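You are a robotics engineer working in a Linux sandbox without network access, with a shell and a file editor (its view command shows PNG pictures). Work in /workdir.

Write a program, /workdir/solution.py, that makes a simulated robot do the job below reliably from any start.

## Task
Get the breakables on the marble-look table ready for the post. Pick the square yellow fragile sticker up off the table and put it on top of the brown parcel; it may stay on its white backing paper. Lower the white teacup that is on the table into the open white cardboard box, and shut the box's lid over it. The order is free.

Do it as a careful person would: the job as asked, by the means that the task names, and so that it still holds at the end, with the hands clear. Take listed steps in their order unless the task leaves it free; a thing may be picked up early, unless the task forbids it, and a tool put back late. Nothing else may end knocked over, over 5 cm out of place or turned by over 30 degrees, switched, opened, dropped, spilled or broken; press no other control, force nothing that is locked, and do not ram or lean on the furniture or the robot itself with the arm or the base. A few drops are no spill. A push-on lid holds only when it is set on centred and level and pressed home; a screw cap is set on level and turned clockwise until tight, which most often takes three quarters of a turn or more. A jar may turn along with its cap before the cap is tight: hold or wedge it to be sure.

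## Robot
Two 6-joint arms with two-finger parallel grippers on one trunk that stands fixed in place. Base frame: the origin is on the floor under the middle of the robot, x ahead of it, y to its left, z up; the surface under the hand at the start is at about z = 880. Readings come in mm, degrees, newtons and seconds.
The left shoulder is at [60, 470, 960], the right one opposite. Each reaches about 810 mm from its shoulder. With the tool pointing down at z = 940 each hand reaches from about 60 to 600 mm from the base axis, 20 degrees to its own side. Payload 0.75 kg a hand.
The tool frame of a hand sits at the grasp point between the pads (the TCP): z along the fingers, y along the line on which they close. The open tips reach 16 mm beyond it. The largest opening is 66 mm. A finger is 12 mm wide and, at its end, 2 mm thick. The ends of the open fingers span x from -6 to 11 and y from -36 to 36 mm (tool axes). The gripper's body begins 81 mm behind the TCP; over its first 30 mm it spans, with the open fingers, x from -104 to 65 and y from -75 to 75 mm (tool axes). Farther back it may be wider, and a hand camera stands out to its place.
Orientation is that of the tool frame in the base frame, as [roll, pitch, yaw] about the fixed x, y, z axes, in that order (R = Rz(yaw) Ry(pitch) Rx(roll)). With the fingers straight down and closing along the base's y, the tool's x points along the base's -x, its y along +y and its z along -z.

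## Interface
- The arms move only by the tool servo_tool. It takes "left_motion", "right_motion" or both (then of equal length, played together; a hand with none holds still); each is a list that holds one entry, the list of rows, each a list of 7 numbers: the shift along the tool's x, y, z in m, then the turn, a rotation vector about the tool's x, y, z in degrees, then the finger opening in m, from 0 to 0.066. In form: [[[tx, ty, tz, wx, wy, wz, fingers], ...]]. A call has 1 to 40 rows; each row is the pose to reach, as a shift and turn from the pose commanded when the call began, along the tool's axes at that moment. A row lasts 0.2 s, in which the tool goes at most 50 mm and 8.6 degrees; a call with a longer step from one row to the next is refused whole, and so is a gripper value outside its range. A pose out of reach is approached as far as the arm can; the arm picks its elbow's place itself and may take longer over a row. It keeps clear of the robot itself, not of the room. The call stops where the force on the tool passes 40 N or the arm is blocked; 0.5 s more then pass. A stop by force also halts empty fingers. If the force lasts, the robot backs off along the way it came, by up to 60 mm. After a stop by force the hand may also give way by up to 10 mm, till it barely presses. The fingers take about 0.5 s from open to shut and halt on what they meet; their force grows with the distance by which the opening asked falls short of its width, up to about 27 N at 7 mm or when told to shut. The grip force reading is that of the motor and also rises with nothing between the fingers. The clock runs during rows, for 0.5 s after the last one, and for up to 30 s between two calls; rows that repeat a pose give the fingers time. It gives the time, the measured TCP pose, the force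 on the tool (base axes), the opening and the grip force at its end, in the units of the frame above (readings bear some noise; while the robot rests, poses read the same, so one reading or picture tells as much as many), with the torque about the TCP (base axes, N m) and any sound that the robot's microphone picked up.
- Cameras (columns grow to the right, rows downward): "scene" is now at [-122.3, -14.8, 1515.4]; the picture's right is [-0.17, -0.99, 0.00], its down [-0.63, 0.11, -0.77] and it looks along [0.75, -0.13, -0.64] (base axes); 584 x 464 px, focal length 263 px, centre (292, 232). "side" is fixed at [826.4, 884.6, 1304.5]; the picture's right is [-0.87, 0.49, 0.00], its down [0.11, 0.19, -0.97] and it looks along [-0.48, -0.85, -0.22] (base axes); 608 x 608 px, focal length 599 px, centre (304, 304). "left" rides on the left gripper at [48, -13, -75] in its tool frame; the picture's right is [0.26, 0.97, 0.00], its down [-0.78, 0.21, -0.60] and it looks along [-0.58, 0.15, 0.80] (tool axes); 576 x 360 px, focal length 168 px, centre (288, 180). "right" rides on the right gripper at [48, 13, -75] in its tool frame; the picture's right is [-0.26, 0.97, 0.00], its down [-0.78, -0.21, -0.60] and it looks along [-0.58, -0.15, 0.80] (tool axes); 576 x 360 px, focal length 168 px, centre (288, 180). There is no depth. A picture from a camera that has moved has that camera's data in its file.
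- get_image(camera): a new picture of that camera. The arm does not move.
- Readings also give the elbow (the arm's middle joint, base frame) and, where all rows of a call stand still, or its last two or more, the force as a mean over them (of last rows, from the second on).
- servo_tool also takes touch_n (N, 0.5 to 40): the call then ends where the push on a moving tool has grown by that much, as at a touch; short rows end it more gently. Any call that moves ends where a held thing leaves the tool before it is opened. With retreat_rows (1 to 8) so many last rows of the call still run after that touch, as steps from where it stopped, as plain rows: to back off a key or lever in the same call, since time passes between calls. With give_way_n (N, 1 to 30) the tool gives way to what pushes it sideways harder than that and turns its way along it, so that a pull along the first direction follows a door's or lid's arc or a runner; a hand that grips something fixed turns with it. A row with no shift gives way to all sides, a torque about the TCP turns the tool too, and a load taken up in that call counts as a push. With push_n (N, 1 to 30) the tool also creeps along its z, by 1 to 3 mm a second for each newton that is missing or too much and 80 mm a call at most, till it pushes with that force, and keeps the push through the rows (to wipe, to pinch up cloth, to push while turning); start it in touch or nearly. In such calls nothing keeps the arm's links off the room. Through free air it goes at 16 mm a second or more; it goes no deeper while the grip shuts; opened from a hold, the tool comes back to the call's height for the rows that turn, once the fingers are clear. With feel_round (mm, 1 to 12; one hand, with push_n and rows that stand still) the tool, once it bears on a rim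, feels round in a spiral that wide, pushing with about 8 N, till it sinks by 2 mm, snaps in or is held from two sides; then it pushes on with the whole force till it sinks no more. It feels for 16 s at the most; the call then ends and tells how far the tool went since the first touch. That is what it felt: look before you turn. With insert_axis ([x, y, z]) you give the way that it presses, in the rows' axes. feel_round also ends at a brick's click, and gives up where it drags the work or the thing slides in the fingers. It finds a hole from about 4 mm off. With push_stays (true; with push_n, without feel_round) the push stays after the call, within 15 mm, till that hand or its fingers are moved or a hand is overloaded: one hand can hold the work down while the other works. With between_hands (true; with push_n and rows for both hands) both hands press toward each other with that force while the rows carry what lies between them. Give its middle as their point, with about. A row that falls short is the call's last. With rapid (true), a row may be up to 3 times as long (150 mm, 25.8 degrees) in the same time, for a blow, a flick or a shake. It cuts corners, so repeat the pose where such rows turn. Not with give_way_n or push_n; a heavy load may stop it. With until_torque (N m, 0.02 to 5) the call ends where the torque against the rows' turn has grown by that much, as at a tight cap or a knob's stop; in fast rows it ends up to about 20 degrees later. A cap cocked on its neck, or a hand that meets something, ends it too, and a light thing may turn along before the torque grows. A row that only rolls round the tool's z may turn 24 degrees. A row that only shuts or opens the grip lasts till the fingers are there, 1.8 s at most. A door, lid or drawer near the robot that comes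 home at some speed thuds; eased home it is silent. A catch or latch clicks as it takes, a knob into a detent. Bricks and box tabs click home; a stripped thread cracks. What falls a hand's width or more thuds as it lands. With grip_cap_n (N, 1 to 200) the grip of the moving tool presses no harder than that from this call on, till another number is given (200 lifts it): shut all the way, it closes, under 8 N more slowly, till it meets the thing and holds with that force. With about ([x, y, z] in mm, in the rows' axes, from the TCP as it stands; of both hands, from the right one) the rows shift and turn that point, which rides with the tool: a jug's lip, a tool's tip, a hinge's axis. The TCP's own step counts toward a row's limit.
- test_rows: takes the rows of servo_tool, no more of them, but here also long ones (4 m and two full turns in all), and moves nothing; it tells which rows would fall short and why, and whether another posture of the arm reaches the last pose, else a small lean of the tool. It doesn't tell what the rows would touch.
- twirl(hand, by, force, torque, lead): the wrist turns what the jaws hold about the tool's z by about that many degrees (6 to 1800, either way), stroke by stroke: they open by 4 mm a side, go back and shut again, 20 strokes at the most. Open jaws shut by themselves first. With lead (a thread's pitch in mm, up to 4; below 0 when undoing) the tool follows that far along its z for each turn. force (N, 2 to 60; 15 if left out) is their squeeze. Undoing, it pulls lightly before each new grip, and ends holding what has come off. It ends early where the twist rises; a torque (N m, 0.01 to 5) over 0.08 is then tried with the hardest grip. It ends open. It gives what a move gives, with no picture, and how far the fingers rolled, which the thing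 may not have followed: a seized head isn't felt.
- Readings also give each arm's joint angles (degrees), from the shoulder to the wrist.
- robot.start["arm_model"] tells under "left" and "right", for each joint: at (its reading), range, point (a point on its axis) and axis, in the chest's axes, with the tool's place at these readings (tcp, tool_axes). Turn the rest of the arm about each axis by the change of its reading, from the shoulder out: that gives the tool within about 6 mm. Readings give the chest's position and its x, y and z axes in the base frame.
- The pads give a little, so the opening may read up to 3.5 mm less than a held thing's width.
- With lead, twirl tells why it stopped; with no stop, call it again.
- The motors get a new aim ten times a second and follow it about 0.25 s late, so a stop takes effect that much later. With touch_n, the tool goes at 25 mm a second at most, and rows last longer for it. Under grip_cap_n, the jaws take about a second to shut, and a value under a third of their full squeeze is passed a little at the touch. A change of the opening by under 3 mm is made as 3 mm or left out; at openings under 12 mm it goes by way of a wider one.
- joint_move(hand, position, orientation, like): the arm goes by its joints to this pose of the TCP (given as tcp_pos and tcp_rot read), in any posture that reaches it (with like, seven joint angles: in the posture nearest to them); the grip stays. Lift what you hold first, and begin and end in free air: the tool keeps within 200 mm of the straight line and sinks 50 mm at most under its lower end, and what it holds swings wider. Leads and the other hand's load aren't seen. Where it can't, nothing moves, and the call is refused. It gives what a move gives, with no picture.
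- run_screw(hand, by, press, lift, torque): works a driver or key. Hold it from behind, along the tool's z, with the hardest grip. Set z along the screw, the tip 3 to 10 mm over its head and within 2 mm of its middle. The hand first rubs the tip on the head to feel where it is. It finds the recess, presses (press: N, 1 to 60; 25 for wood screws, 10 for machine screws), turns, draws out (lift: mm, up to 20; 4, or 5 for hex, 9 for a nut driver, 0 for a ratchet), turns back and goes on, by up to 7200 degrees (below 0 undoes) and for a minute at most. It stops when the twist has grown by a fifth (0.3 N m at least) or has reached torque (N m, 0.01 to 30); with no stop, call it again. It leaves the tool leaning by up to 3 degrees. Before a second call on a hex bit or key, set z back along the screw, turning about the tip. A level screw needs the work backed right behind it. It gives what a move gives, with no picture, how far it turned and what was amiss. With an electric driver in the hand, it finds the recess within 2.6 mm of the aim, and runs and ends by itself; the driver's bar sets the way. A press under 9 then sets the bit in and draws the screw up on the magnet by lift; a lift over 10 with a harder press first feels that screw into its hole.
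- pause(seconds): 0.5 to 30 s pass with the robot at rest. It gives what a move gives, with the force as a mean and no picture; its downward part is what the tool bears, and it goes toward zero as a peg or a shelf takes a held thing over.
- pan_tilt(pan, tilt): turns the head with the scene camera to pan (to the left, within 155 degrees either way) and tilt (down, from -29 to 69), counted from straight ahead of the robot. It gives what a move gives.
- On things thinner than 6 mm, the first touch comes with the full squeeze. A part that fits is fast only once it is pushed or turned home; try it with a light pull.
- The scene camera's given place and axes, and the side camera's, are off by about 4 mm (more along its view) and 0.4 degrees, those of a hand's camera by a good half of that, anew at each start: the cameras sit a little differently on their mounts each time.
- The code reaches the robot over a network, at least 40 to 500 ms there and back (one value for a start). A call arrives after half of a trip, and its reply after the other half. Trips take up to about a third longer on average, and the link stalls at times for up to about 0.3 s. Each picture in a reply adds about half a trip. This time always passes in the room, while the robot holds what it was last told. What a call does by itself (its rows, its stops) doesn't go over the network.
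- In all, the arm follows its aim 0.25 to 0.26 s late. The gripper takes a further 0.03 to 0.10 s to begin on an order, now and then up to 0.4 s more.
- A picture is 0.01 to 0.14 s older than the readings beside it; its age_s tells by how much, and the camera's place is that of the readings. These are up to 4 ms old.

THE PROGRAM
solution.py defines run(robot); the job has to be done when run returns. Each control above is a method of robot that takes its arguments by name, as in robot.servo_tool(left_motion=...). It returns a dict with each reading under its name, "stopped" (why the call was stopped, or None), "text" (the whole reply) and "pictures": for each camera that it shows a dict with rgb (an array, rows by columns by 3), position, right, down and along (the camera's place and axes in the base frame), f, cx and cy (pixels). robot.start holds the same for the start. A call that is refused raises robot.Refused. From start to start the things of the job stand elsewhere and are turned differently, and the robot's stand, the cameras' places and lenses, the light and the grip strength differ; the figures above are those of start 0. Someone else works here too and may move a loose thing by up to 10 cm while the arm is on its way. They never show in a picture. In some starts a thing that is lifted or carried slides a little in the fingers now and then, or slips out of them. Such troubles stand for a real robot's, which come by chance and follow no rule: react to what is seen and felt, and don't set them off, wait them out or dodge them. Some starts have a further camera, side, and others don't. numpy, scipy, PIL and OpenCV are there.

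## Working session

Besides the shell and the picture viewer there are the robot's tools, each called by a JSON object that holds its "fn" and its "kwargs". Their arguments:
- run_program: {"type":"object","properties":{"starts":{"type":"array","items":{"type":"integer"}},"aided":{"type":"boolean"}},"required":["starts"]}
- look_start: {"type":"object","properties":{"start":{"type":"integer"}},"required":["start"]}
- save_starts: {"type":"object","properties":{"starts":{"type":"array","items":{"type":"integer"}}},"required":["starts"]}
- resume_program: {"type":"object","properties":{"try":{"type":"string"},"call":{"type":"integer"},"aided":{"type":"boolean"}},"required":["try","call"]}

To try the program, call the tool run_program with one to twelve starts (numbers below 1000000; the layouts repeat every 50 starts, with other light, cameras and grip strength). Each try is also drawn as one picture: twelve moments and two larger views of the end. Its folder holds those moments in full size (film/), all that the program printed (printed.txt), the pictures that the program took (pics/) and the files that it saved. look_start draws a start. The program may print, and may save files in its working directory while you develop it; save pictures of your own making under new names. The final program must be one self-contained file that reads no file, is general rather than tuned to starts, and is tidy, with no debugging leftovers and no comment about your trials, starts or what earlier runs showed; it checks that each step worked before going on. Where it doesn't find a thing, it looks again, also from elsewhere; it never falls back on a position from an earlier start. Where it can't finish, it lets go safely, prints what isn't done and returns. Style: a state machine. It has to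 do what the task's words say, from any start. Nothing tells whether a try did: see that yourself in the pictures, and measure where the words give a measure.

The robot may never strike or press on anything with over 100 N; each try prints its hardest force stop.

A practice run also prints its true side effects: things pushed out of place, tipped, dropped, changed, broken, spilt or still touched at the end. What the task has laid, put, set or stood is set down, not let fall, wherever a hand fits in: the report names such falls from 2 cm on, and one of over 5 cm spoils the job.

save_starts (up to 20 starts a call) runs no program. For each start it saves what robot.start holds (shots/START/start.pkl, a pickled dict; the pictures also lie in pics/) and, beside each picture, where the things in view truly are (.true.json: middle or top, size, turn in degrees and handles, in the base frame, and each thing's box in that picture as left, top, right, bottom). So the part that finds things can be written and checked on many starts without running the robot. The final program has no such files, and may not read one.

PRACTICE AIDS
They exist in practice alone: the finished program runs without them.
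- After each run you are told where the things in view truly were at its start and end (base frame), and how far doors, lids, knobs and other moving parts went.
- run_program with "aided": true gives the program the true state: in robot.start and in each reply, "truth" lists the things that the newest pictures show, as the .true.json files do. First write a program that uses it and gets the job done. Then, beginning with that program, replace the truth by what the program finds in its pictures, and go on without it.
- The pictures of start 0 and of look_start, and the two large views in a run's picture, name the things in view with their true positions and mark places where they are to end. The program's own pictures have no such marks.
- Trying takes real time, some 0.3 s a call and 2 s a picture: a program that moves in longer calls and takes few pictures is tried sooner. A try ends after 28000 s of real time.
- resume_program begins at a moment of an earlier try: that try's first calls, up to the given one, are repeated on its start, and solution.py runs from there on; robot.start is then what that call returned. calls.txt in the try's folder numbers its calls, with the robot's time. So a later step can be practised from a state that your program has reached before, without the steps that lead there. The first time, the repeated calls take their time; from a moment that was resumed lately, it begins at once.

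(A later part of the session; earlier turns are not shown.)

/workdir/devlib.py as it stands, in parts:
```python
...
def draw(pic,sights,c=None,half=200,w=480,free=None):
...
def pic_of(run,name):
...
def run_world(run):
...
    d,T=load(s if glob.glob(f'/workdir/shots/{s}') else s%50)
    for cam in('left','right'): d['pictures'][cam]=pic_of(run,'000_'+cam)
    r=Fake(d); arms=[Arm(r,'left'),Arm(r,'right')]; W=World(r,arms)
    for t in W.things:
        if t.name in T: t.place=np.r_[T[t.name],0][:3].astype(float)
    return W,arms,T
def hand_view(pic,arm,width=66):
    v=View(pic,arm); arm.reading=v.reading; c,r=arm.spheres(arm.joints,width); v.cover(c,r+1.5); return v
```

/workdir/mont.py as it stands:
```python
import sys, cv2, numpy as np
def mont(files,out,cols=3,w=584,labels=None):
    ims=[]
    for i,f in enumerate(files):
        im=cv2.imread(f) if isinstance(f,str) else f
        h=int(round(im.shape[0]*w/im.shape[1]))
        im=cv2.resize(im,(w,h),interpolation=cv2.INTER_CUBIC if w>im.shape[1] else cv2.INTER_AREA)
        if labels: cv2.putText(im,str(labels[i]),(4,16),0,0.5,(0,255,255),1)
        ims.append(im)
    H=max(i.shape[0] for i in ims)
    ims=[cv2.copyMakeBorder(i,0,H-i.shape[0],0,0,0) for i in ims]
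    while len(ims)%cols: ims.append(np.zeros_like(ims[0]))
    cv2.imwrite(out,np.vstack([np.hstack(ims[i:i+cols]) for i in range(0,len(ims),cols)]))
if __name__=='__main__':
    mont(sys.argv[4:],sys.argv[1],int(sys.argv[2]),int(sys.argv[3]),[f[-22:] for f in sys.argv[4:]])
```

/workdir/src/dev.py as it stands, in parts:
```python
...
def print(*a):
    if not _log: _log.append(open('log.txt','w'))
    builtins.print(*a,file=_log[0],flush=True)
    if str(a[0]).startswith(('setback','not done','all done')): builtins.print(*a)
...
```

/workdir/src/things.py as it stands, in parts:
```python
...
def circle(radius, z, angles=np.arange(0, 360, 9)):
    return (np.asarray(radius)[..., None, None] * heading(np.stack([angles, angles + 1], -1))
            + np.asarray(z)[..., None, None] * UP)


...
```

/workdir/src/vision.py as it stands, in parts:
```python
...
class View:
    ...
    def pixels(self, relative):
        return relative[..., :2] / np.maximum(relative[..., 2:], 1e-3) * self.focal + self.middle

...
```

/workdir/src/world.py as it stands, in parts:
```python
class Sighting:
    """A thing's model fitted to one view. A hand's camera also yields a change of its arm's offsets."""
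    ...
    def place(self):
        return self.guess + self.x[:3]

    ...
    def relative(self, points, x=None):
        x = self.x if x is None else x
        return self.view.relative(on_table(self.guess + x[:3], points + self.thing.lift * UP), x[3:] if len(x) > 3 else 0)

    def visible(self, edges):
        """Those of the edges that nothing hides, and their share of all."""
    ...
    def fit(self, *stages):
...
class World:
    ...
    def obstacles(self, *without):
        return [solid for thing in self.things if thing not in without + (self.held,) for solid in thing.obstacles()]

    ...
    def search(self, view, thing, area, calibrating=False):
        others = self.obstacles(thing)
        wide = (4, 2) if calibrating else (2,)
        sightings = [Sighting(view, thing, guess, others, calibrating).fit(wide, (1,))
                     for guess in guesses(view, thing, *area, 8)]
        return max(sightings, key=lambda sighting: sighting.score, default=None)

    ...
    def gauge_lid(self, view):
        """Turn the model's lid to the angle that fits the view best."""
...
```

```bash
cd /workdir && cat src/job.py src/dev.py devlib.py lg.sh
```

```text
# ---------------------------------------------------------------- the job

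class Job:
    """The state machine: each state is a method that returns the next state."""

    def __init__(self, robot):
        self.robot = robot
        self.left, self.right = self.arms = Arm(robot, "left"), Arm(robot, "right")
        self.world = World(robot, self.arms)
        self.arm = self.right
        self.grip = None

    def run(self):
        state = self.survey
        while state:
            print("state:", state.__name__)
            try:
                state = state()
            except Setback as trouble:
                print("setback:", trouble)
                state = None

    def park(self, arm):
        goal = arm.solve(arm.shoulder + [220, 0, 240], leaning(0, 0, 0))[0]
        if abs(goal - arm.joints).max() > 8:
            arm.travel(goal, self.world.obstacles(), 66)

    def use(self, arm):
        if arm is not self.arm:
            self.park(self.arm)
            self.arm = arm

    def go(self, pose, opening=None):
        self.arm.travel(self.arm.solve(*pose)[0], self.world.obstacles(), opening)

    def looks(self, thing, distance, count=3):
        """Sightings of the thing by the hand's camera, each from another place."""
        tried = []
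        for _ in range(count):
            tried.append(plan_look(self.arm, self.world, thing, distance, tried))
            self.arm.travel(tried[-1], self.world.obstacles(), None if self.world.held else 66)
            sighting = self.world.inspect(self.arm, thing)
            if sighting:
                yield sighting
        raise Setback("the %s is not seen well enough" % thing.name)

    def stayed(self, thing):
        """Look once more from where the hand is. False if the thing is no longer seen where it was."""
        expected = thing.place
        seen = self.world.inspect(self.arm, thing) or thing in self.world.survey()
        return seen and apart(thing, expected, thing.place) < 35

    def survey(self):
        for arm in self.arms:
            self.park(arm)
        self.world.survey()
        return self.find_cup

    def find_cup(self):
        next(self.looks(self.world.box, 230))
        return self.find_handle

    def find_handle(self):
        yaws, votes = np.arange(0, 360, 2), 0
        for sighting in self.looks(self.world.cup, 190, 5):
            votes += self.world.handle_votes(sighting, yaws)
            yaw = yaws[votes.argmax()]
            if votes.max() > votes[abs(wrap(yaws - yaw)) > 20].max() + 0.22:
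                self.world.cup.place[2] = yaw
                return self.take_cup

    def take_cup(self):
        arm, world, cup = self.arm, self.world, self.world.cup
        self.grip = plan_cup_grip(arm, world)[:2]

        def pinch(height):
            return on_table(cup.place, self.grip[0] + height * UP), turn("z", cup.place[2]) @ self.grip[1]

        self.go(pinch(CUP_HOVER), CUP_OPENING)
        for height in (38, 32):
            if not self.stayed(cup):
                return self.find_handle
            arm.move(*pinch(height), tolerance=5)
        if arm.sink(pinch, 0) > 7:
            raise Setback("the fingers did not get over the cup's wall")
        arm.grip(0)
        if not 1 < arm.width < 8:
            raise Setback("the fingers missed the cup's wall")
        spheres = cup_spheres()
        arm.load = np.column_stack([(spheres[:, :3] - self.grip[0]) @ self.grip[1], spheres[:, 3]])
        world.held = cup
        arm.move(*pinch(30), tolerance=10, step=5)
        spy(True)
        return self.lower_cup

    def lower_cup(self):
        arm, world, box, cup = self.arm, self.world, self.world.box, self.world.cup
        (spot,), _ = plan_setting_down(arm, world, [part[None] for part in self.grip])

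        def over(height):
            foot = on_table(box.place, spot * [1, 1, 0] + (WALL + height) * UP)
            return holding(arm, foot, box.place[2] + spot[2], self.grip)[:2]

        self.go(over(CUP_CARRY + 25))
        if not self.stayed(box):
            next(self.looks(box, 250))
            return self.lower_cup
        arm.move(*over(CUP_CARRY - 10), tolerance=4)
        spy(True)
        height = arm.sink(over, 3)
        print("set down at", height)
        spy(True)
        if height > 18:
            raise Setback("the cup met something on its way into the box")
        arm.relax()
        arm.grip(CUP_RELEASE)
        spy(True)
        arm.load, world.held = np.zeros((0, 4)), None
        cup.place, cup.lift = np.r_[on_table(box.place, spot * [1, 1, 0])[:2], box.place[2] + spot[2]], WALL
        arm.follow([arm.solve(*over(height))[0] for height in np.arange(8, CUP_CARRY, 8)])
        return self.check_cup

    def check_cup(self):
        world, box, cup = self.world, self.world.box, self.world.cup
        for sighting in self.looks(box, 230):
            found = world.sight(sighting.view, cup)
            if found and (abs(in_frame(box.place, on_table(found.place))[:2]) < BOX[:2] / 2 - CUP_RADIUS + 8).all():
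                return self.push_lid

    def push_lid(self):
        box = self.world.box
        arm, stroke, end = plan_stroke(sorted(self.arms, key=lambda arm: arm is not self.arm), self.world)
        print("stroke", arm.side, stroke.side, stroke.spot, stroke.axes[:, 2], box.lid, end)
        if arm is not self.arm:
            self.use(arm)
            return self.check_lid
        self.go(stroke.clear_of(box.lid, Stroke.BACK_OFF), stroke.opening)
        start = box.lid
        if not self.stayed(box) or abs(box.lid - start) > 10:
            return self.check_lid
        arm.move(*stroke.clear_of(start, 25), tolerance=4)
        arm.move(*stroke.clear_of(start), tolerance=6)
        spy(True)
        angles = np.arange(start, max(end, 10) - 1, -3.0)
        if len(angles) and arm.follow([arm.solve(*stroke.pose(angle))[0] for angle in angles], free=False):
            raise Setback("the lid does not give way")
        spy(True)
        if end == 0:
            shut, axes = stroke.pose(0)
            print("pressed at", arm.sink(lambda height: (shut + height * UP, axes), -6, stride=6))
        for back in (0, Stroke.BACK_OFF):
            arm.move(*stroke.clear_of(end, back), tolerance=10)
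        spy(True)
        box.lid = end
        return self.check_lid

    def check_lid(self):
        next(self.looks(self.world.box, 230))
        print("lid gauged", self.world.box.lid)
        return self.push_lid if self.world.box.lid > 4 else None


def run(robot):
    Job(robot).run()

# ---- dev helpers
import builtins, pickle, time
np.set_printoptions(precision=1, suppress=True, linewidth=200)
_log=[]; _D={}
def print(*a):
    if not _log: _log.append(open('log.txt','w'))
    builtins.print(*a,file=_log[0],flush=True)
    if str(a[0]).startswith(('setback','not done','all done')): builtins.print(*a)
_cmd=Arm.command
def _command(self,aims,openings,**o):
    s=_cmd(self,aims,openings,**o); L=self.text.split('\n')
    print(f"  [{self.side[0]} {L[0]}] n={len(aims)} p={self.pose()[0]} c={self.pose(self.aim+self.offset)[0]-self.pose()[0]} q={self.joints.round()} F={self.force} w={self.width}",o or '',[l[:150] for l in L if not l.startswith(('t:','left_','right_','chest','head','left joints','right joints'))] or '')
    return s
Arm.command=_command
def simple(T):
    T={t['name']:t for t in T}; o={}
    if 'fragile sticker' in T:
        st=T['fragile sticker']; c=np.array(st['own_corners']); v=c[1]-c[3]
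        o['sticker']=np.array([*st['centre'][:2],np.degrees(np.arctan2(v[1],v[0]))])
    if 'small parcel' in T: p=T['small parcel']; o['parcel']=np.array([*p['centre'][:2],p['yaw']])
    if 'teacup' in T:
        c=T['teacup']; a=np.radians(c['yaw']); o['cup']=np.array([c['centre'][0]-13*np.cos(a),c['centre'][1]-13*np.sin(a),c['yaw']])
    if 'white mailer box lid' in T:
        l=T['white mailer box lid']; ax=l['axis']; yaw=np.degrees(np.arctan2(-ax[1],-ax[0]))
        a=np.radians(yaw); o['box']=np.array([l['pivot'][0]+65*np.sin(a),l['pivot'][1]-65*np.cos(a),yaw])
    if 'roll of warning tape' in T: o['tape']=np.array([*T['roll of warning tape']['centre'][:2],0])
    return o
def brief(d):
    T={t['name']:t for t in d.get('truth',[])}; o=[]
    for n in _D.get('watch',('teacup','mailer box')):
        if n in T: o.append(f"{n.split()[-1]} {T[n]['centre']} yaw {T[n].get('yaw')} tilt {T[n].get('tilt')} z {T[n].get('foot_top_z')} |")
    if 'white mailer box lid' in T: o.append(f"lid {T['white mailer box lid']['now']}")
    if o: print('   TRUTH',*o)
def spy(light=False):
    r=_D['robot']
    if 'truth' not in r.start: return
    brief(r.get_image(camera='side' if 'side' in r.start['pictures'] else 'scene'))
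    if not light: r.get_image(camera=_D['job'].arm.side)
_ji=Job.__init__
def _jinit(self,robot):
    _D['robot']=robot; _D['job']=self; g=robot.get_image
    def gi(**k):
        d=g(**k); _D['truth']=simple(d.get('truth',[])); _D['last']=d; return d
    try: robot.get_image=gi
    except Exception as e: print('no wrap',e)
    _ji(self,robot); print('eyes',[a.eye-a.stated_eye for a in self.arms])
Job.__init__=_jinit
_si=World.sight
def _sight(self,view,thing,*a,**k):
    t0=time.process_time(); s=_si(self,view,thing,*a,**k); T=_D.get('truth',{}).get(thing.name)
    if s is None: print('   sight',view.holder.side if view.holder else 'scene',thing.name,'NONE',T)
    else: print('   sight',view.holder.side if view.holder else 'scene',thing.name,s.place,'score %.2f share %.2f'%(s.score,s.share),'err',None if T is None else np.r_[(s.place-T)[:2],wrap(s.place[2]-T[2],thing.period)],'chg',s.change,'%.1fs'%(time.process_time()-t0))
    return s
World.sight=_sight
import numpy as np,cv2,time,sys,pickle,glob,json
for f in('head','geom','things','arm','vision','world','plan'): exec(open(f'/workdir/src/{f}.py').read())
np.set_printoptions(precision=1,suppress=True,linewidth=200)
from truthlib import load
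from mont import mont
class Fake:
    def __init__(s,d): s.start=d
def arms_of(d):
    r=Fake(d); return [Arm(r,'left'),Arm(r,'right')]
def view_of(d,cam,arms):
    h={a.side:a for a in arms}.get(cam); v=View(d['pictures'][cam],h)
    for a in arms: v.cover(*a.spheres(a.joints,a.width))
    return v
def draw(pic,sights,c=None,half=200,w=480,free=None):
    v=sights[0].view; c=on_table(sights[0].place,(0,0,50)) if c is None else c
    rel=v.relative(c); uv=v.pixels(rel); k=w/(2*half*v.focal/rel[2]); M=np.array([[k,0,w/2-k*uv[0]],[0,k,w/2-k*uv[1]]])
    im=cv2.warpAffine(pic['rgb'][...,::-1],M,(w,w),flags=cv2.INTER_CUBIC); im=np.clip(255*(im/np.percentile(im,99.5))**.8,0,255).astype(np.uint8)
    fr=cv2.warpAffine(v.free,M,(w,w))<.5; im[fr]=im[fr]*.7+[60,0,0]
    for s,col in zip(sights,[(0,0,255),(0,200,0),(255,0,255),(0,255,255),(255,255,0)]):
        e,_=s.visible(s.thing.edges)
        for u in (v.pixels(s.relative(e[:,0]))-uv)*k+w/2: cv2.circle(im,tuple(u.round().astype(int)),1,col,-1)
    return im
KINDS={'box':Box,'cup':Cup,'parcel':Parcel,'sticker':Sticker,'tape':Tape}

def world_of(s):
    d,T=load(s); r=Fake(d); arms=[Arm(r,'left'),Arm(r,'right')]; W=World(r,arms)
    for t in W.things:
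        if t.name in T: t.place=np.r_[T[t.name],0][:3].astype(float)
    return W,arms,d,T

def folder_of(run):
    run=run.rstrip('/'); return (glob.glob(f'/workdir/runs/{run}') or glob.glob(f'/workdir/runs/{run}*'))[0]
def pic_of(run,name):
    f=glob.glob(f'{folder_of(run)}/pics/{name}*.png')[0]; d=json.load(open(f[:-4]+'.json')); d['rgb']=cv2.imread(f)[...,::-1].copy(); return d
def run_world(run):
    folder=folder_of(run); s=int(folder.split('start')[-1])
    d,T=load(s if glob.glob(f'/workdir/shots/{s}') else s%50)
    for cam in('left','right'): d['pictures'][cam]=pic_of(run,'000_'+cam)
    r=Fake(d); arms=[Arm(r,'left'),Arm(r,'right')]; W=World(r,arms)
    for t in W.things:
        if t.name in T: t.place=np.r_[T[t.name],0][:3].astype(float)
    return W,arms,T
def hand_view(pic,arm,width=66):
    v=View(pic,arm); arm.reading=v.reading; c,r=arm.spheres(arm.joints,width); v.cover(c,r+1.5); return v
#!/bin/bash
# lg.sh run [from-pattern] [width]
sed -n "/${2:-eyes}/,\$p" /workdir/runs/$1/log.txt | sed -E 's/ +/ /g; s/\[ /[/g; s/\. / /g; s/\.\]/]/g; s/ ?c=\[[^]]*\]//; s/score //; s/share //; s/ [0-9.]+s$//' | cut -c1-${3:-170}
```

```bash
cd /workdir && ls runs | tail -8; ./lg.sh 018_start9 eyes 210 | head -70; ls runs/018_start9/pics | grep png | tr '\n' ' '
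```

```text
015_start7
015_start8
016_start39
017_start39
018_start11
018_start24
018_start39
018_start9
eyes [array([-0.1, 1.3, -0.8]), array([2.9, -1.7, -1.9])]
state: survey
 [r t: 3.5] n=14 p=[276.4 -469.9 1202.2] q=[-1 -10 72 1 117 -1] F=[11.4 1.3 11.7] w=65.9 
 sight scene parcel [426.6 132.2 55.2] 0.79 1.00 err [2.6 -2.8 0.2] chg 0
 sight scene box [504.3 -230.8 335 ] 0.83 1.00 err [0.3 0.9 0.5] chg 0
 sight scene tape NONE None
 sight scene cup [280.5 -368.3 -0 ] 0.85 1.00 err [3.1 3.8 -0 ] chg 0
 sight scene sticker [499 -30.9 136.5] 0.82 1.00 err [-1 -0.9 -0.9] chg 0
state: find_cup
 [r t: 14.4] n=19 p=[512.8 -261.2 1090.9] q=[19 39 34 14 102 -65] F=[-24.2 -8.6 -11.8] w=65.9 
 sight right box [489.7 -272.7 336.7] 0.75 0.79 err [-14.2 -41.1 2.3] chg [0.3 -1.8 -0.7 -4.9 5.5 1.6]
 sight right cup NONE [277.3 -372.1 69 ]
 sight right sticker NONE [500 -30 137.4]
state: find_handle
 [r t: 18.8] n=13 p=[298.6 -363.9 1053.8] q=[24 -8 100 0 87 -31] F=[12.4 3.6 6.3] w=65.9 
 sight right cup [264.3 -414.2 -0 ] 0.80 0.70 err [-13 -42.1 -0 ] chg [0 0 -0 0 0 0]
 sight right box NONE [504 -231.6 -25.5]
state: take_cup
 [r t: 29.0] n=28 p=[304.1 -408.5 994.9] q=[14 -5 109 0 80 95] F=[2 0.3 8 ] w=30.4 
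 sight right cup [253.9 -464.1 0 ] 0.68 0.60 err [-14.5 -35 0 ] chg [-0 0 0 0 0 -0]
 sight right box NONE [504 -231.6 -25.5]
state: find_handle
 [r t: 31.5] n=6 p=[243.3 -477.8 1050.3] q=[-2 -22 111 -0 91 86] F=[11.5 0.4 5 ] w=65.9 
 sight right cup [236.1 -457.8 0 ] 0.85 1.00 err [-32.2 -28.6 0 ] chg [-0 -0.2 0.8 -0.2 -0.4 0.3]
 sight right box NONE [504 -231.6 -25.5]
 [r t: 37.0] n=20 p=[175.1 -474.9 1035.6] q=[-62 -48 130 31 101 119] F=[6.4 -5.8 6.8] w=65.9 
 sight right cup NONE [268.3 -429.1 69 ]
 [r t: 49.1] n=50 p=[222.5 -401.8 1039 ] q=[56 -23 119 -29 94 -8] F=[-4.2 -7.4 -7.1] w=65.9 
 sight right cup [295.1 -474.8 -0 ] 0.61 1.00 err [26.7 -45.7 -0 ] chg [-0 -0.1 0 -0.1 -0.1 0.5]
 sight right box NONE [504 -231.6 -25.5]
 [r t: 54.5] n=15 p=[307.2 -482.1 1049.6] q=[-3 -9 102 0 88 -3] F=[-11.9 2 -6 ] w=65.9 
 sight right cup [231.8 -465.3 -0 ] 0.72 0.57 err [-36.5 -36.1 -0 ] chg [0 -0.1 -0.1 0 0.1 -0.1]
 sight right box NONE [504 -231.6 -25.5]
 [r t: 58.8] n=14 p=[208.7 -545.5 1014.5] q=[-67 -13 122 33 100 -73] F=[7.4 -10.4 0.5] w=65.9 
 sight right cup NONE [268.3 -429.1 69 ]
setback: the cup is not seen well enough
000_left.png 000_right.png 000_scene.png 000_side.png 002_scene.png 005_right.png 007_right.png 010_right.png 012_right.png 015_right.png 019_right.png 022_right.png 024_right.png 
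```

```bash
cd /workdir && cat > t19.py <<'E'
from devlib import *
W,arms,T=run_world('018_start9'); arm=arms[1]
pic=pic_of('018_start9','005_right'); v=hand_view(pic,arm)
W.box.place=np.array([504.3,-230.8,335.])
ims=[]
s=Sighting(v,W.box,W.box.place,W.obstacles(W.box),True); s0=Sighting(v,W.box,W.box.place,W.obstacles(W.box),True)
s.fit((6,3),(1.5,1)); print(s.place,s.score,s.change)
ims.append(draw(pic,[s0,s],half=260,w=640))
W.gauge_lid(v); print('lid',W.box.lid)
s=Sighting(v,W.box,W.box.place,W.obstacles(W.box),True).fit((6,3),(1.5,1)); print(s.place,s.score,s.change)
s2=W.search(v,W.box,W.box.place[:2]+[[-130],[130]],True); print(s2.place,s2.score,s2.change)
ims.append(draw(pic,[s,s2],half=260,w=640))
cv2.imwrite('o.png',np.hstack(ims))
E
OMP_NUM_THREADS=1 python3 t19.py
```

```text
[ 501.9 -254.   337.6] 0.7573845067393602 [ 0.2 -1.1 -0.6 -2.5  2.2  0.7]
lid 3.0
[ 503.  -240.7  337.9] 0.7890854156155127 [ 0.1 -1.8 -1.2 -0.9  2.1  0.8]
[ 511.6 -267.1   68.9] 0.9103037422494616 [ 0.  -0.3 -0.3 -1.  -0.7 -0.7]
```

View /workdir/o.png

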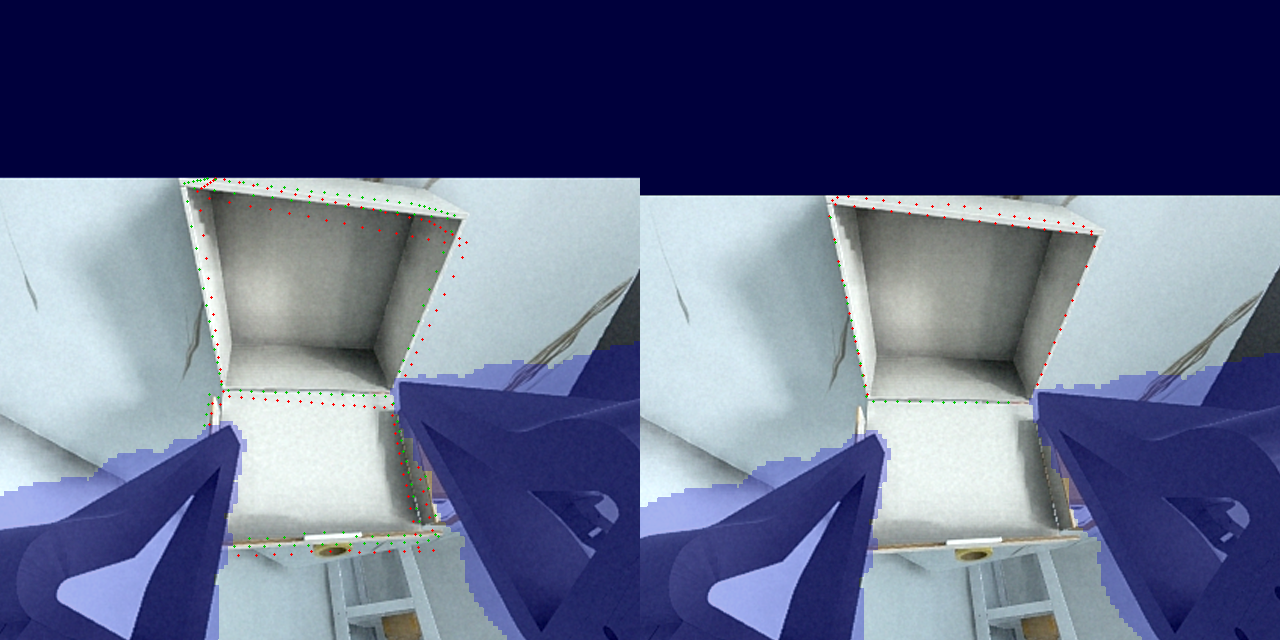

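```bash
cd /workdir && cat > t19.py <<'E'
from devlib import *
W,arms,T=run_world('018_start9'); arm=arms[1]
pic=pic_of('018_start9','005_right'); v=hand_view(pic,arm)
print({k:pic[k] for k in pic if k!='rgb'}); print(W.box.place, arm.eye-arm.stated_eye, arm.joints)
ims=[]
for lid in (105,98,112):
    W.box.lid=lid
    s=Sighting(v,W.box,W.box.place,W.obstacles(W.box),True); s.prior[:3,:3]=np.eye(3)*1
    s.fit((12,8),(6,3),(1.5,1)); print(s.place,s.score,s.change)
    s.view=v
    im=cv2.resize(pic['rgb'][...,::-1],None,fx=2,fy=2,interpolation=cv2.INTER_CUBIC)
    e,_=s.visible(s.thing.edges)
    for u in v.pixels(s.relative(e[:,0]))*2+.5: cv2.circle(im,tuple(u.round().astype(int)),1,(0,0,255),-1)
    ims.append(im[:,250:900])
cv2.imwrite('o.png',np.hstack(ims))
E
OMP_NUM_THREADS=1 python3 t19.py; cat runs/018_start9/calls.txt | head -12; ls runs/018_start9 runs/018_start9/film; cat runs/018_start9/printed.txt | tail -5
```

```text
{'position': [500.3, -325.0, 1150.8], 'right': [-0.9564, 0.281, 0.0793], 'down': [0.2374, 0.5901, 0.7716], 'along': [0.17, 0.7568, -0.6311], 'f': 168.4, 'cx': 288.0, 'cy': 180.0, 'age_s': 0.05}
[ 504. -232.  -26.] [ 2.9 -1.7 -1.9] [ 19.1  39.8  33.   14.3 102.1 -65.1]
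[ 504.2 -232.   -25.2] 0.835078399886413 [-0.  -0.7  0.3  1.1 -0.4  3.4]
[ 504.1 -231.9  -25.3] 0.8173480382650369 [-0.4 -0.3  0.2  1.7 -0.5  3.9]
[ 504.1 -232.   -25.3] 0.7763203517199659 [-0.1 -0.6 -0.   1.2 -0.2  3.6]
1 3.5 s servo_tool
2 3.8 s get_image
3 14.4 s servo_tool
4 14.7 s get_image
5 18.8 s servo_tool
6 19.0 s get_image
7 29.0 s servo_tool
8 29.2 s get_image
9 31.5 s servo_tool
10 31.8 s get_image
11 37.0 s servo_tool
12 37.2 s get_image
runs/018_start9:
calls.txt
film
film.png
log.txt
pics
printed.txt
solution.py

runs/018_start9/film:
00_0s.png
01_4s.png
02_4s.png
03_14s.png
04_29s.png
05_29s.png
06_37s.png
07_37s.png
08_46s.png
09_54s.png
10_54s.png
11_59s.png
setback: the cup is not seen well enough
```

View /workdir/o.png

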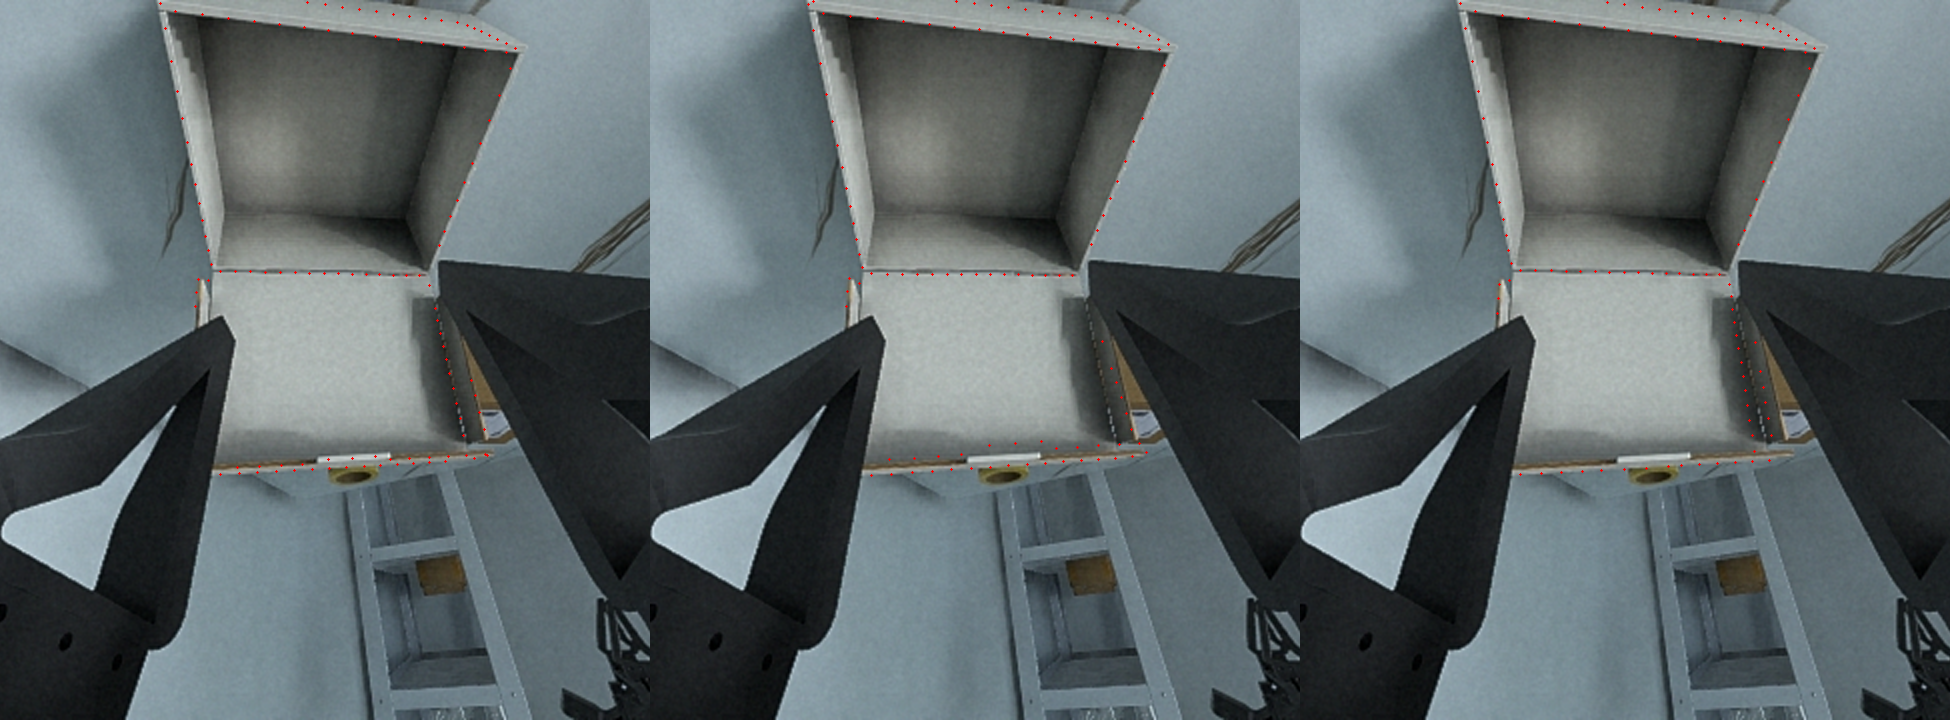

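```bash
cd /workdir && ./lg.sh 018_start24 "state: take_cup" 230 | tail -32; echo; ./lg.sh 018_start11 "state: take_cup" 200 | tail -32
```

```text
state: take_cup
 [r t: 34.1] n=14 p=[386.7 -184.8 1001.9] q=[36 24 75 12 78 -66] F=[3.2 1.8 7.2] w=29.3 
 sight right cup NONE [427.3 -242 87 ]
 sight scene parcel [328.7 363.1 17 ] 0.84 1.00 err [4.7 -7.9 -1 ] chg 0
 sight scene box [450.6 28.3 91.5] 0.93 1.00 err [1.7 -10.6 -0.2] chg 0
 sight scene tape NONE None
 sight scene cup [426.7 -254.5 -0 ] 0.79 0.55 err [-0.7 -12.5 -0 ] chg 0
 sight scene sticker [502.1 209.6 136.4] 0.84 1.00 err [2.1 -10.4 -0.9] chg 0
state: find_handle
 [r t: 37.3] n=5 p=[435.5 -243.5 1052.5] q=[31 27 59 0 94 -60] F=[-17.7 -10.3 -10.3] w=65.5 
 sight right cup [426 -247 0] 0.94 1.00 err [-1.3 -5 0 ] chg [-0.1 0.1 0.1 -0.1 -0 0.1]
 sight right box [442.1 31.1 93.9] 0.67 0.93 err [-6.8 -7.9 2.1] chg 0
state: take_cup
 [r t: 41.9] n=4 p=[469.1 -234.6 998.8] q=[25 33 61 12 85 -75] F=[3.7 3.4 6.8] w=30.5 
 sight right cup [428 -247.2 90 ] 0.87 0.83 err [0.7 -5.2 0 ] chg [0 0.1 0 0 0 -0 ]
 sight right box [438.6 31.1 92.8] 0.85 0.40 err [-10.4 -7.9 1.1] chg 0
 [r t: 44.8] n=4 p=[465.6 -235.2 972.1] q=[25 34 65 13 81 -77] F=[4.2 3 6.9] w=30.5 
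 sight right cup [428 -247.1 90 ] 0.85 0.78 err [0.7 -5.1 0 ] chg [-0 0 0 0 0 -0]
 sight right box [438 30.3 91.9] 0.82 0.40 err [-10.9 -8.6 0.2] chg 0
 [r t: 47.6] n=1 p=[466.9 -235.8 965.4] q=[25 34 66 13 80 -77] F=[4.6 2.9 6.7] w=30.5 
 [r t: 49.0] n=3 p=[466.9 -234.9 954.3] q=[25 35 68 13 78 -78] F=[5 1.9 6.7] w=30.5 
 [r t: 50.5] n=3 p=[467 -235.8 943.9] q=[25 35 69 13 76 -78] F=[4.9 3.2 7 ] w=30.5 
 [r t: 51.9] n=3 p=[467.5 -235.8 938.6] q=[25 35 69 13 75 -78] F=[5.6 2.8 6.7] w=30.5 
 [r t: 53.3] n=3 p=[466.9 -236.3 933.7] q=[25 36 70 13 75 -79] F=[6.3 3.4 6 ] w=30.5 
 [r t: 55.1] n=4 p=[466.9 -236.6 933.5] q=[25 35 70 13 75 -79] F=[-0.4 -1.7 6.5] w=4.6 
 [r t: 57.4] n=7 p=[466.4 -236.4 954 ] q=[25 35 66 12 80 -77] F=[-1.5 -0.8 -11 ] w=3.8 
 TRUTH teacup [430.0, -227.0, 929.0] yaw 84.0 tilt 5 z [894.0, 963.0] | box [449.0, 39.0, 917.0] yaw 92.0 tilt 0 z [880.0, 955.0] | lid 105.0
state: lower_cup
 [r t: 60.1] n=23 p=[480.9 -225.7 1029.1] q=[25 37 49 13 93 -74] F=[5.2 2.1 4.1] w=0.0 ['stopped in row 4 (right hand): the held thing left the tool; the commanded pose is now the measured one']
setback: the right arm met something on its way

state: take_cup
 [r t: 29.6] n=29 p=[319.4 -405.5 993.4] q=[12 -4 108 3 76 5] F=[-2 0.1 4.5] w=31.0 
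 sight right cup [313.6 -366.1 216 ] 0.89 0.74 err [0.1 -4.7 0 ] chg [0 0.1 0.1 -0.1 -0 0.1]
 sight right box NONE [608.6 -331.5 -63.9]
 [r t: 30.9] n=3 p=[319.6 -405.6 971.7] q=[11 -3 112 3 72 4] F=[0.3 1.2 6.5] w=31.0 
 sight right cup [313.5 -366.2 216 ] 0.93 0.72 err [-0 -4.8 0 ] chg [0 -0 0 0 -0 -0]
 sight right box NONE [608.6 -331.5 -63.9]
 [r t: 31.7] n=1 p=[320.5 -405.4 964.4] q=[11 -3 113 4 70 5] F=[1.2 0.7 7.3] w=31.0 
 [r t: 32.9] n=3 p=[319.3 -406.2 952.7] q=[11 -2 115 3 67 4] F=[0.6 1.2 6.9] w=31.0 
 [r t: 34.0] n=3 p=[320.2 -406.3 942.7] q=[11 -1 116 3 65 4] F=[0.5 -0.7 7.3] w=31.0 
 [r t: 35.2] n=3 p=[320.5 -406.2 937.2] q=[11 -1 116 3 64 4] F=[2.1 -0.4 6.8] w=31.0 
 [r t: 36.4] n=3 p=[319 -406.4 934.3] q=[11 -1 117 3 64 4] F=[1.6 0.8 6.9] w=31.0 
 [r t: 37.5] n=3 p=[319.8 -406.1 931.8] q=[11 -0 117 4 63 4] F=[1.3 0.7 5.9] w=31.0 
 [r t: 39.0] n=4 p=[319.7 -406 931.6] q=[11 -0 117 4 63 4] F=[0.5 -1.2 9.4] w=3.9 
 [r t: 41.0] n=7 p=[316.1 -406.5 957.7] q=[11 -3 114 4 70 4] F=[1.5 0.5 -11.4] w=3.1 
 TRUTH teacup [300.0, -371.0, 934.0] yaw -146.0 tilt 5 z [897.0, 971.0] | box [609.0, -332.0, 917.0] yaw -64.0 tilt 0 z [880.0, 955.0] | lid 105.0
state: lower_cup
 [r t: 46.5] n=24 p=[628.9 -343.5 1076.9] q=[12 49 22 2 89 -74] F=[-17.2 -3.1 -8.2] w=3.1 
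 sight right box [617.4 -351 302 ] 0.72 0.32 err [8.8 -19.4 5.9] chg [0.4 -1.1 0.5 -1.2 -0.3 -1.5]
 [r t: 48.4] n=6 p=[637.9 -350.2 1042.1] q=[12 52 22 1 88 -80] F=[-28.3 -5.3 -11.1] w=3.1 
 TRUTH teacup [614.0, -350.0, 1001.0] yaw -64.0 tilt 25 z [948.0, 1053.0] | box [609.0, -332.0, 917.0] yaw -64.0 tilt 0 z [880.0, 955.0] | lid 105.0
 [r t: 49.7] n=3 p=[636.3 -351.8 1031.3] q=[11 53 23 1 89 -80] F=[-31.5 -6 -13.7] w=3.1 
 [r t: 50.8] n=3 p=[639.6 -351.6 1021.5] q=[11 53 23 1 88 -80] F=[5.5 0.6 3.8] w=3.1 
 [r t: 52.0] n=3 p=[640.2 -351.2 1010.7] q=[11 55 22 1 89 -81] F=[-14.8 -3.2 -4.2] w=3.1 
 [r t: 53.1] n=3 p=[644.2 -350.2 1008 ] q=[11 55 22 1 88 -80] F=[13.5 2.3 14 ] w=3.1 
 [r t: 54.3] n=3 p=[644.9 -349.9 1007.9] q=[11 55 22 1 87 -81] F=[-11.5 -2.4 9.3] w=3.1 
set down at 63.656688903989334
 TRUTH teacup [620.0, -350.0, 968.0] yaw -63.0 tilt 23 z [917.0, 1019.0] | box [609.0, -332.0, 917.0] yaw -64.0 tilt 0 z [880.0, 955.0] | lid 106.2
setback: the cup met something on its way into the box
```

```bash
cd /workdir && cat t14.py t15.py t16.py | head -90; ls runs | tr '\n' ' '; sed -n '/^def run/,$p' runs/010*/solution.py | head -70
```

```text
from devlib import *
ims=[]
for st in (0,1,2,3,4,5,7,8,11,15,24,26):
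    run=f'015_start{st}'; import devlib
    g0=glob.glob
    fs=sorted(glob.glob(f'runs/{run}/pics/*_right.png'))
    W,(L,R),T=run_world(run+'/'); pic=pic_of(run+'/',fs[2].split('/')[-1][:-4]); v=hand_view(pic,R)
    s=W.sight(v,W.cup,True); W.cup.place=s.place; R.offset+=s.change
    s=Sighting(v,W.cup,W.cup.place,s.others); true=T['cup'][2]
    ok=W.find_handle(s); print(st,ok,round(float(wrap(W.cup.place[2]-true))),getattr(W,'dbg',''))
    s.guess[2]=W.cup.place[2] if ok else true
    W.cup.edges=W.cup.handle_edges
    ims.append(draw(pic,[s],c=on_table(s.place,(52,0,40)),half=45,w=400))
mont(ims,'tmp/a.png',4,400)
from devlib import *
data=[]
for st in (0,1,2,3,4,5,7,8,11,15,24,26):
  for k in (2,3):
    run=f'015_start{st}'; fs=sorted(glob.glob(f'runs/{run}/pics/*_right.png'))
    W,(L,R),T=run_world(run); v=hand_view(pic_of(run,fs[1].split('/')[-1][:-4]),R); b=W.sight(v,W.box,True); R.offset+=b.change; R.doubt=np.linalg.inv(b.information)[3:,3:]+np.eye(6)*.3**2; pic=pic_of(run,fs[k].split('/')[-1][:-4]); v=hand_view(pic,R,66 if k==2 else 30)
    if k==3 and st in(3,8,15,24): T['cup'][2]={3:76,8:-164,15:92,24:85}[st]
    s=W.sight(v,W.cup,True)
    if s is None: print('none',st,k); continue
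    W.cup.place=s.place; R.offset+=s.change
    data.append((st,W,pic,Sighting(v,W.cup,W.cup.place,s.others),T['cup'][2]))
def make(P):
    cx,cz,a,b,sk,w,r=P; t=np.radians(np.arange(0,360,15))
    pts=np.concatenate([np.column_stack([cx+(a-dr)*np.cos(t)+sk*np.sin(t),0*t+y,cz+(b-dr)*np.sin(t)]) for dr,y in((0,w-r),(0,r-w),(r,w),(r,-w))])
    def edges(eye):
        flat=(pts[:,:2]-eye[:2])/(eye[2]-pts[:,2:]); h=cv2.convexHull(flat.astype(np.float32)*1000,returnPoints=False)[:,0]
        e=polyline(pts[np.r_[h,h[0]]],2)
        return e[~Drum((0,0,50),CUP_RADIUS+3,26).hides(eye,e[:,0]+50*unit(e[:,0]-eye))]
    return edges
def score(s,edges):
    e=s.visible(edges)[0]
    if len(e)<4: return 0
    rel=s.relative(e); px,n=s.view.project(rel); sup=s.view.support('all',rel)
    out=np.exp(1j*np.angle(n.sum())); a=np.degrees(np.angle(n/out))
    parts=[sup[m].sum()/(m.sum()+1) for m in(a<-45,abs(a)<=45,a>45)]
    return np.prod(np.array(parts)+.1)**(1/3)-.1
def scan(s,edges,yaws):
    o=[]
    for s.guess[2] in yaws: o.append(score(s,edges))
    return np.array(o)
def cost(P):
    ed=make(P); return -np.mean([scan(s,ed,t+np.arange(-7.5,9,1.5)).max() for st,W,pic,s,t in data])
P=np.array([48,38,20,18,3.5,5.3,2])
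print(cost(P)); rng=np.random.default_rng(0); best=cost(P); t0=time.time()
while time.time()-t0<150:
    Q=P+rng.normal(size=7)*np.r_[[1.5]*5,.5,.5]*(rng.random(7)<.5); Q[6]=np.clip(Q[6],.3,Q[5]-.2); c=cost(Q)
    if c<best: best,P=c,Q
print(best,P); ed=make(P); ims=[]
for st,W,pic,s,t in data:
    Y=np.arange(0,360,2.); sc=scan(s,ed,Y); y=Y[sc.argmax()]
    print(st,'err',wrap(y-t).round(),'best %.2f'%sc.max(),'second %.2f'%sc[abs(wrap(Y-y))>20].max())
    s.guess[2]=y; W.cup.edges=ed; ims.append(draw(pic,[s],c=on_table(s.place,(52,0,40)),half=45,w=300))
mont(ims,'tmp/a.png',6,300)
from devlib import *
ims=[]
for st in (0,1,2,3,4,5,7,8,11,15,24,26):
  for k in (2,3):
    run=f'015_start{st}'; fs=sorted(glob.glob(f'runs/{run}/pics/*_right.png'))
    W,(L,R),T=run_world(run); 
    v=hand_view(pic_of(run,fs[1].split('/')[-1][:-4]),R); b=W.sight(v,W.box,True); R.offset+=b.change; R.doubt=np.linalg.inv(b.information)[3:,3:]+np.eye(6)*.3**2
    pic=pic_of(run,fs[k].split('/')[-1][:-4]); v=hand_view(pic,R,66 if k==2 else 30)
    s=W.sight(v,W.cup,True)



    print(st,k,'box %.2f'%b.score,b.change,'cup %.2f'%s.score,s.change,'dz %.1f'%(v.pose(s.change)[0][2]-v.pose()[0][2]))
    ims.append(draw(pic,[s],c=on_table(s.place,(0,0,50)),half=65,w=300))
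mont(ims,'tmp/a.png',6,300)
003_start9 004_start30 005_start30 006_start20 007_start20 008_start20 009_start20 010_start20 011_start20 011_start30 012_start14 012_start31 013_start39 014_start39 015_start0 015_start1 015_start11 015_start15 015_start2 015_start24 015_start26 015_start3 015_start4 015_start5 015_start7 015_start8 016_start39 017_start39 018_start11 018_start24 018_start39 018_start9 def run(robot):
    L=Arm(robot,'left'); L.g=0; L.cp=L.p+[2,-2,24]; L.cR=rm([-1.8,-1.7,0])@L.R
    def snap(): 
        d=robot.get_image(camera='side'); T=truth(d); s=T['fragile sticker']; print('  TRUTH',s['own_corners'],s['lies_open'])
    az=-42.5; u=np.array([np.cos(np.radians(az)),np.sin(np.radians(az)),0])
    L.go(L.cp+[0,0,-20],None,25); snap()
    L.go([485,125,945],frame(az,45,90),25); snap()
    L.go([470,140,925],frame(az,20,90),25); snap()
    L.go([470,140,900],frame(az,-8,90),25); snap()
    L.rel([0,0,-30],step=5); snap()
    for w in(35,45,55,66):
        L.rel(-u*5,w,hold=2); snap()
    robot.get_image(camera='left')
    L.rel([0,0,70]); snap()
    robot.get_image(camera='left')
```

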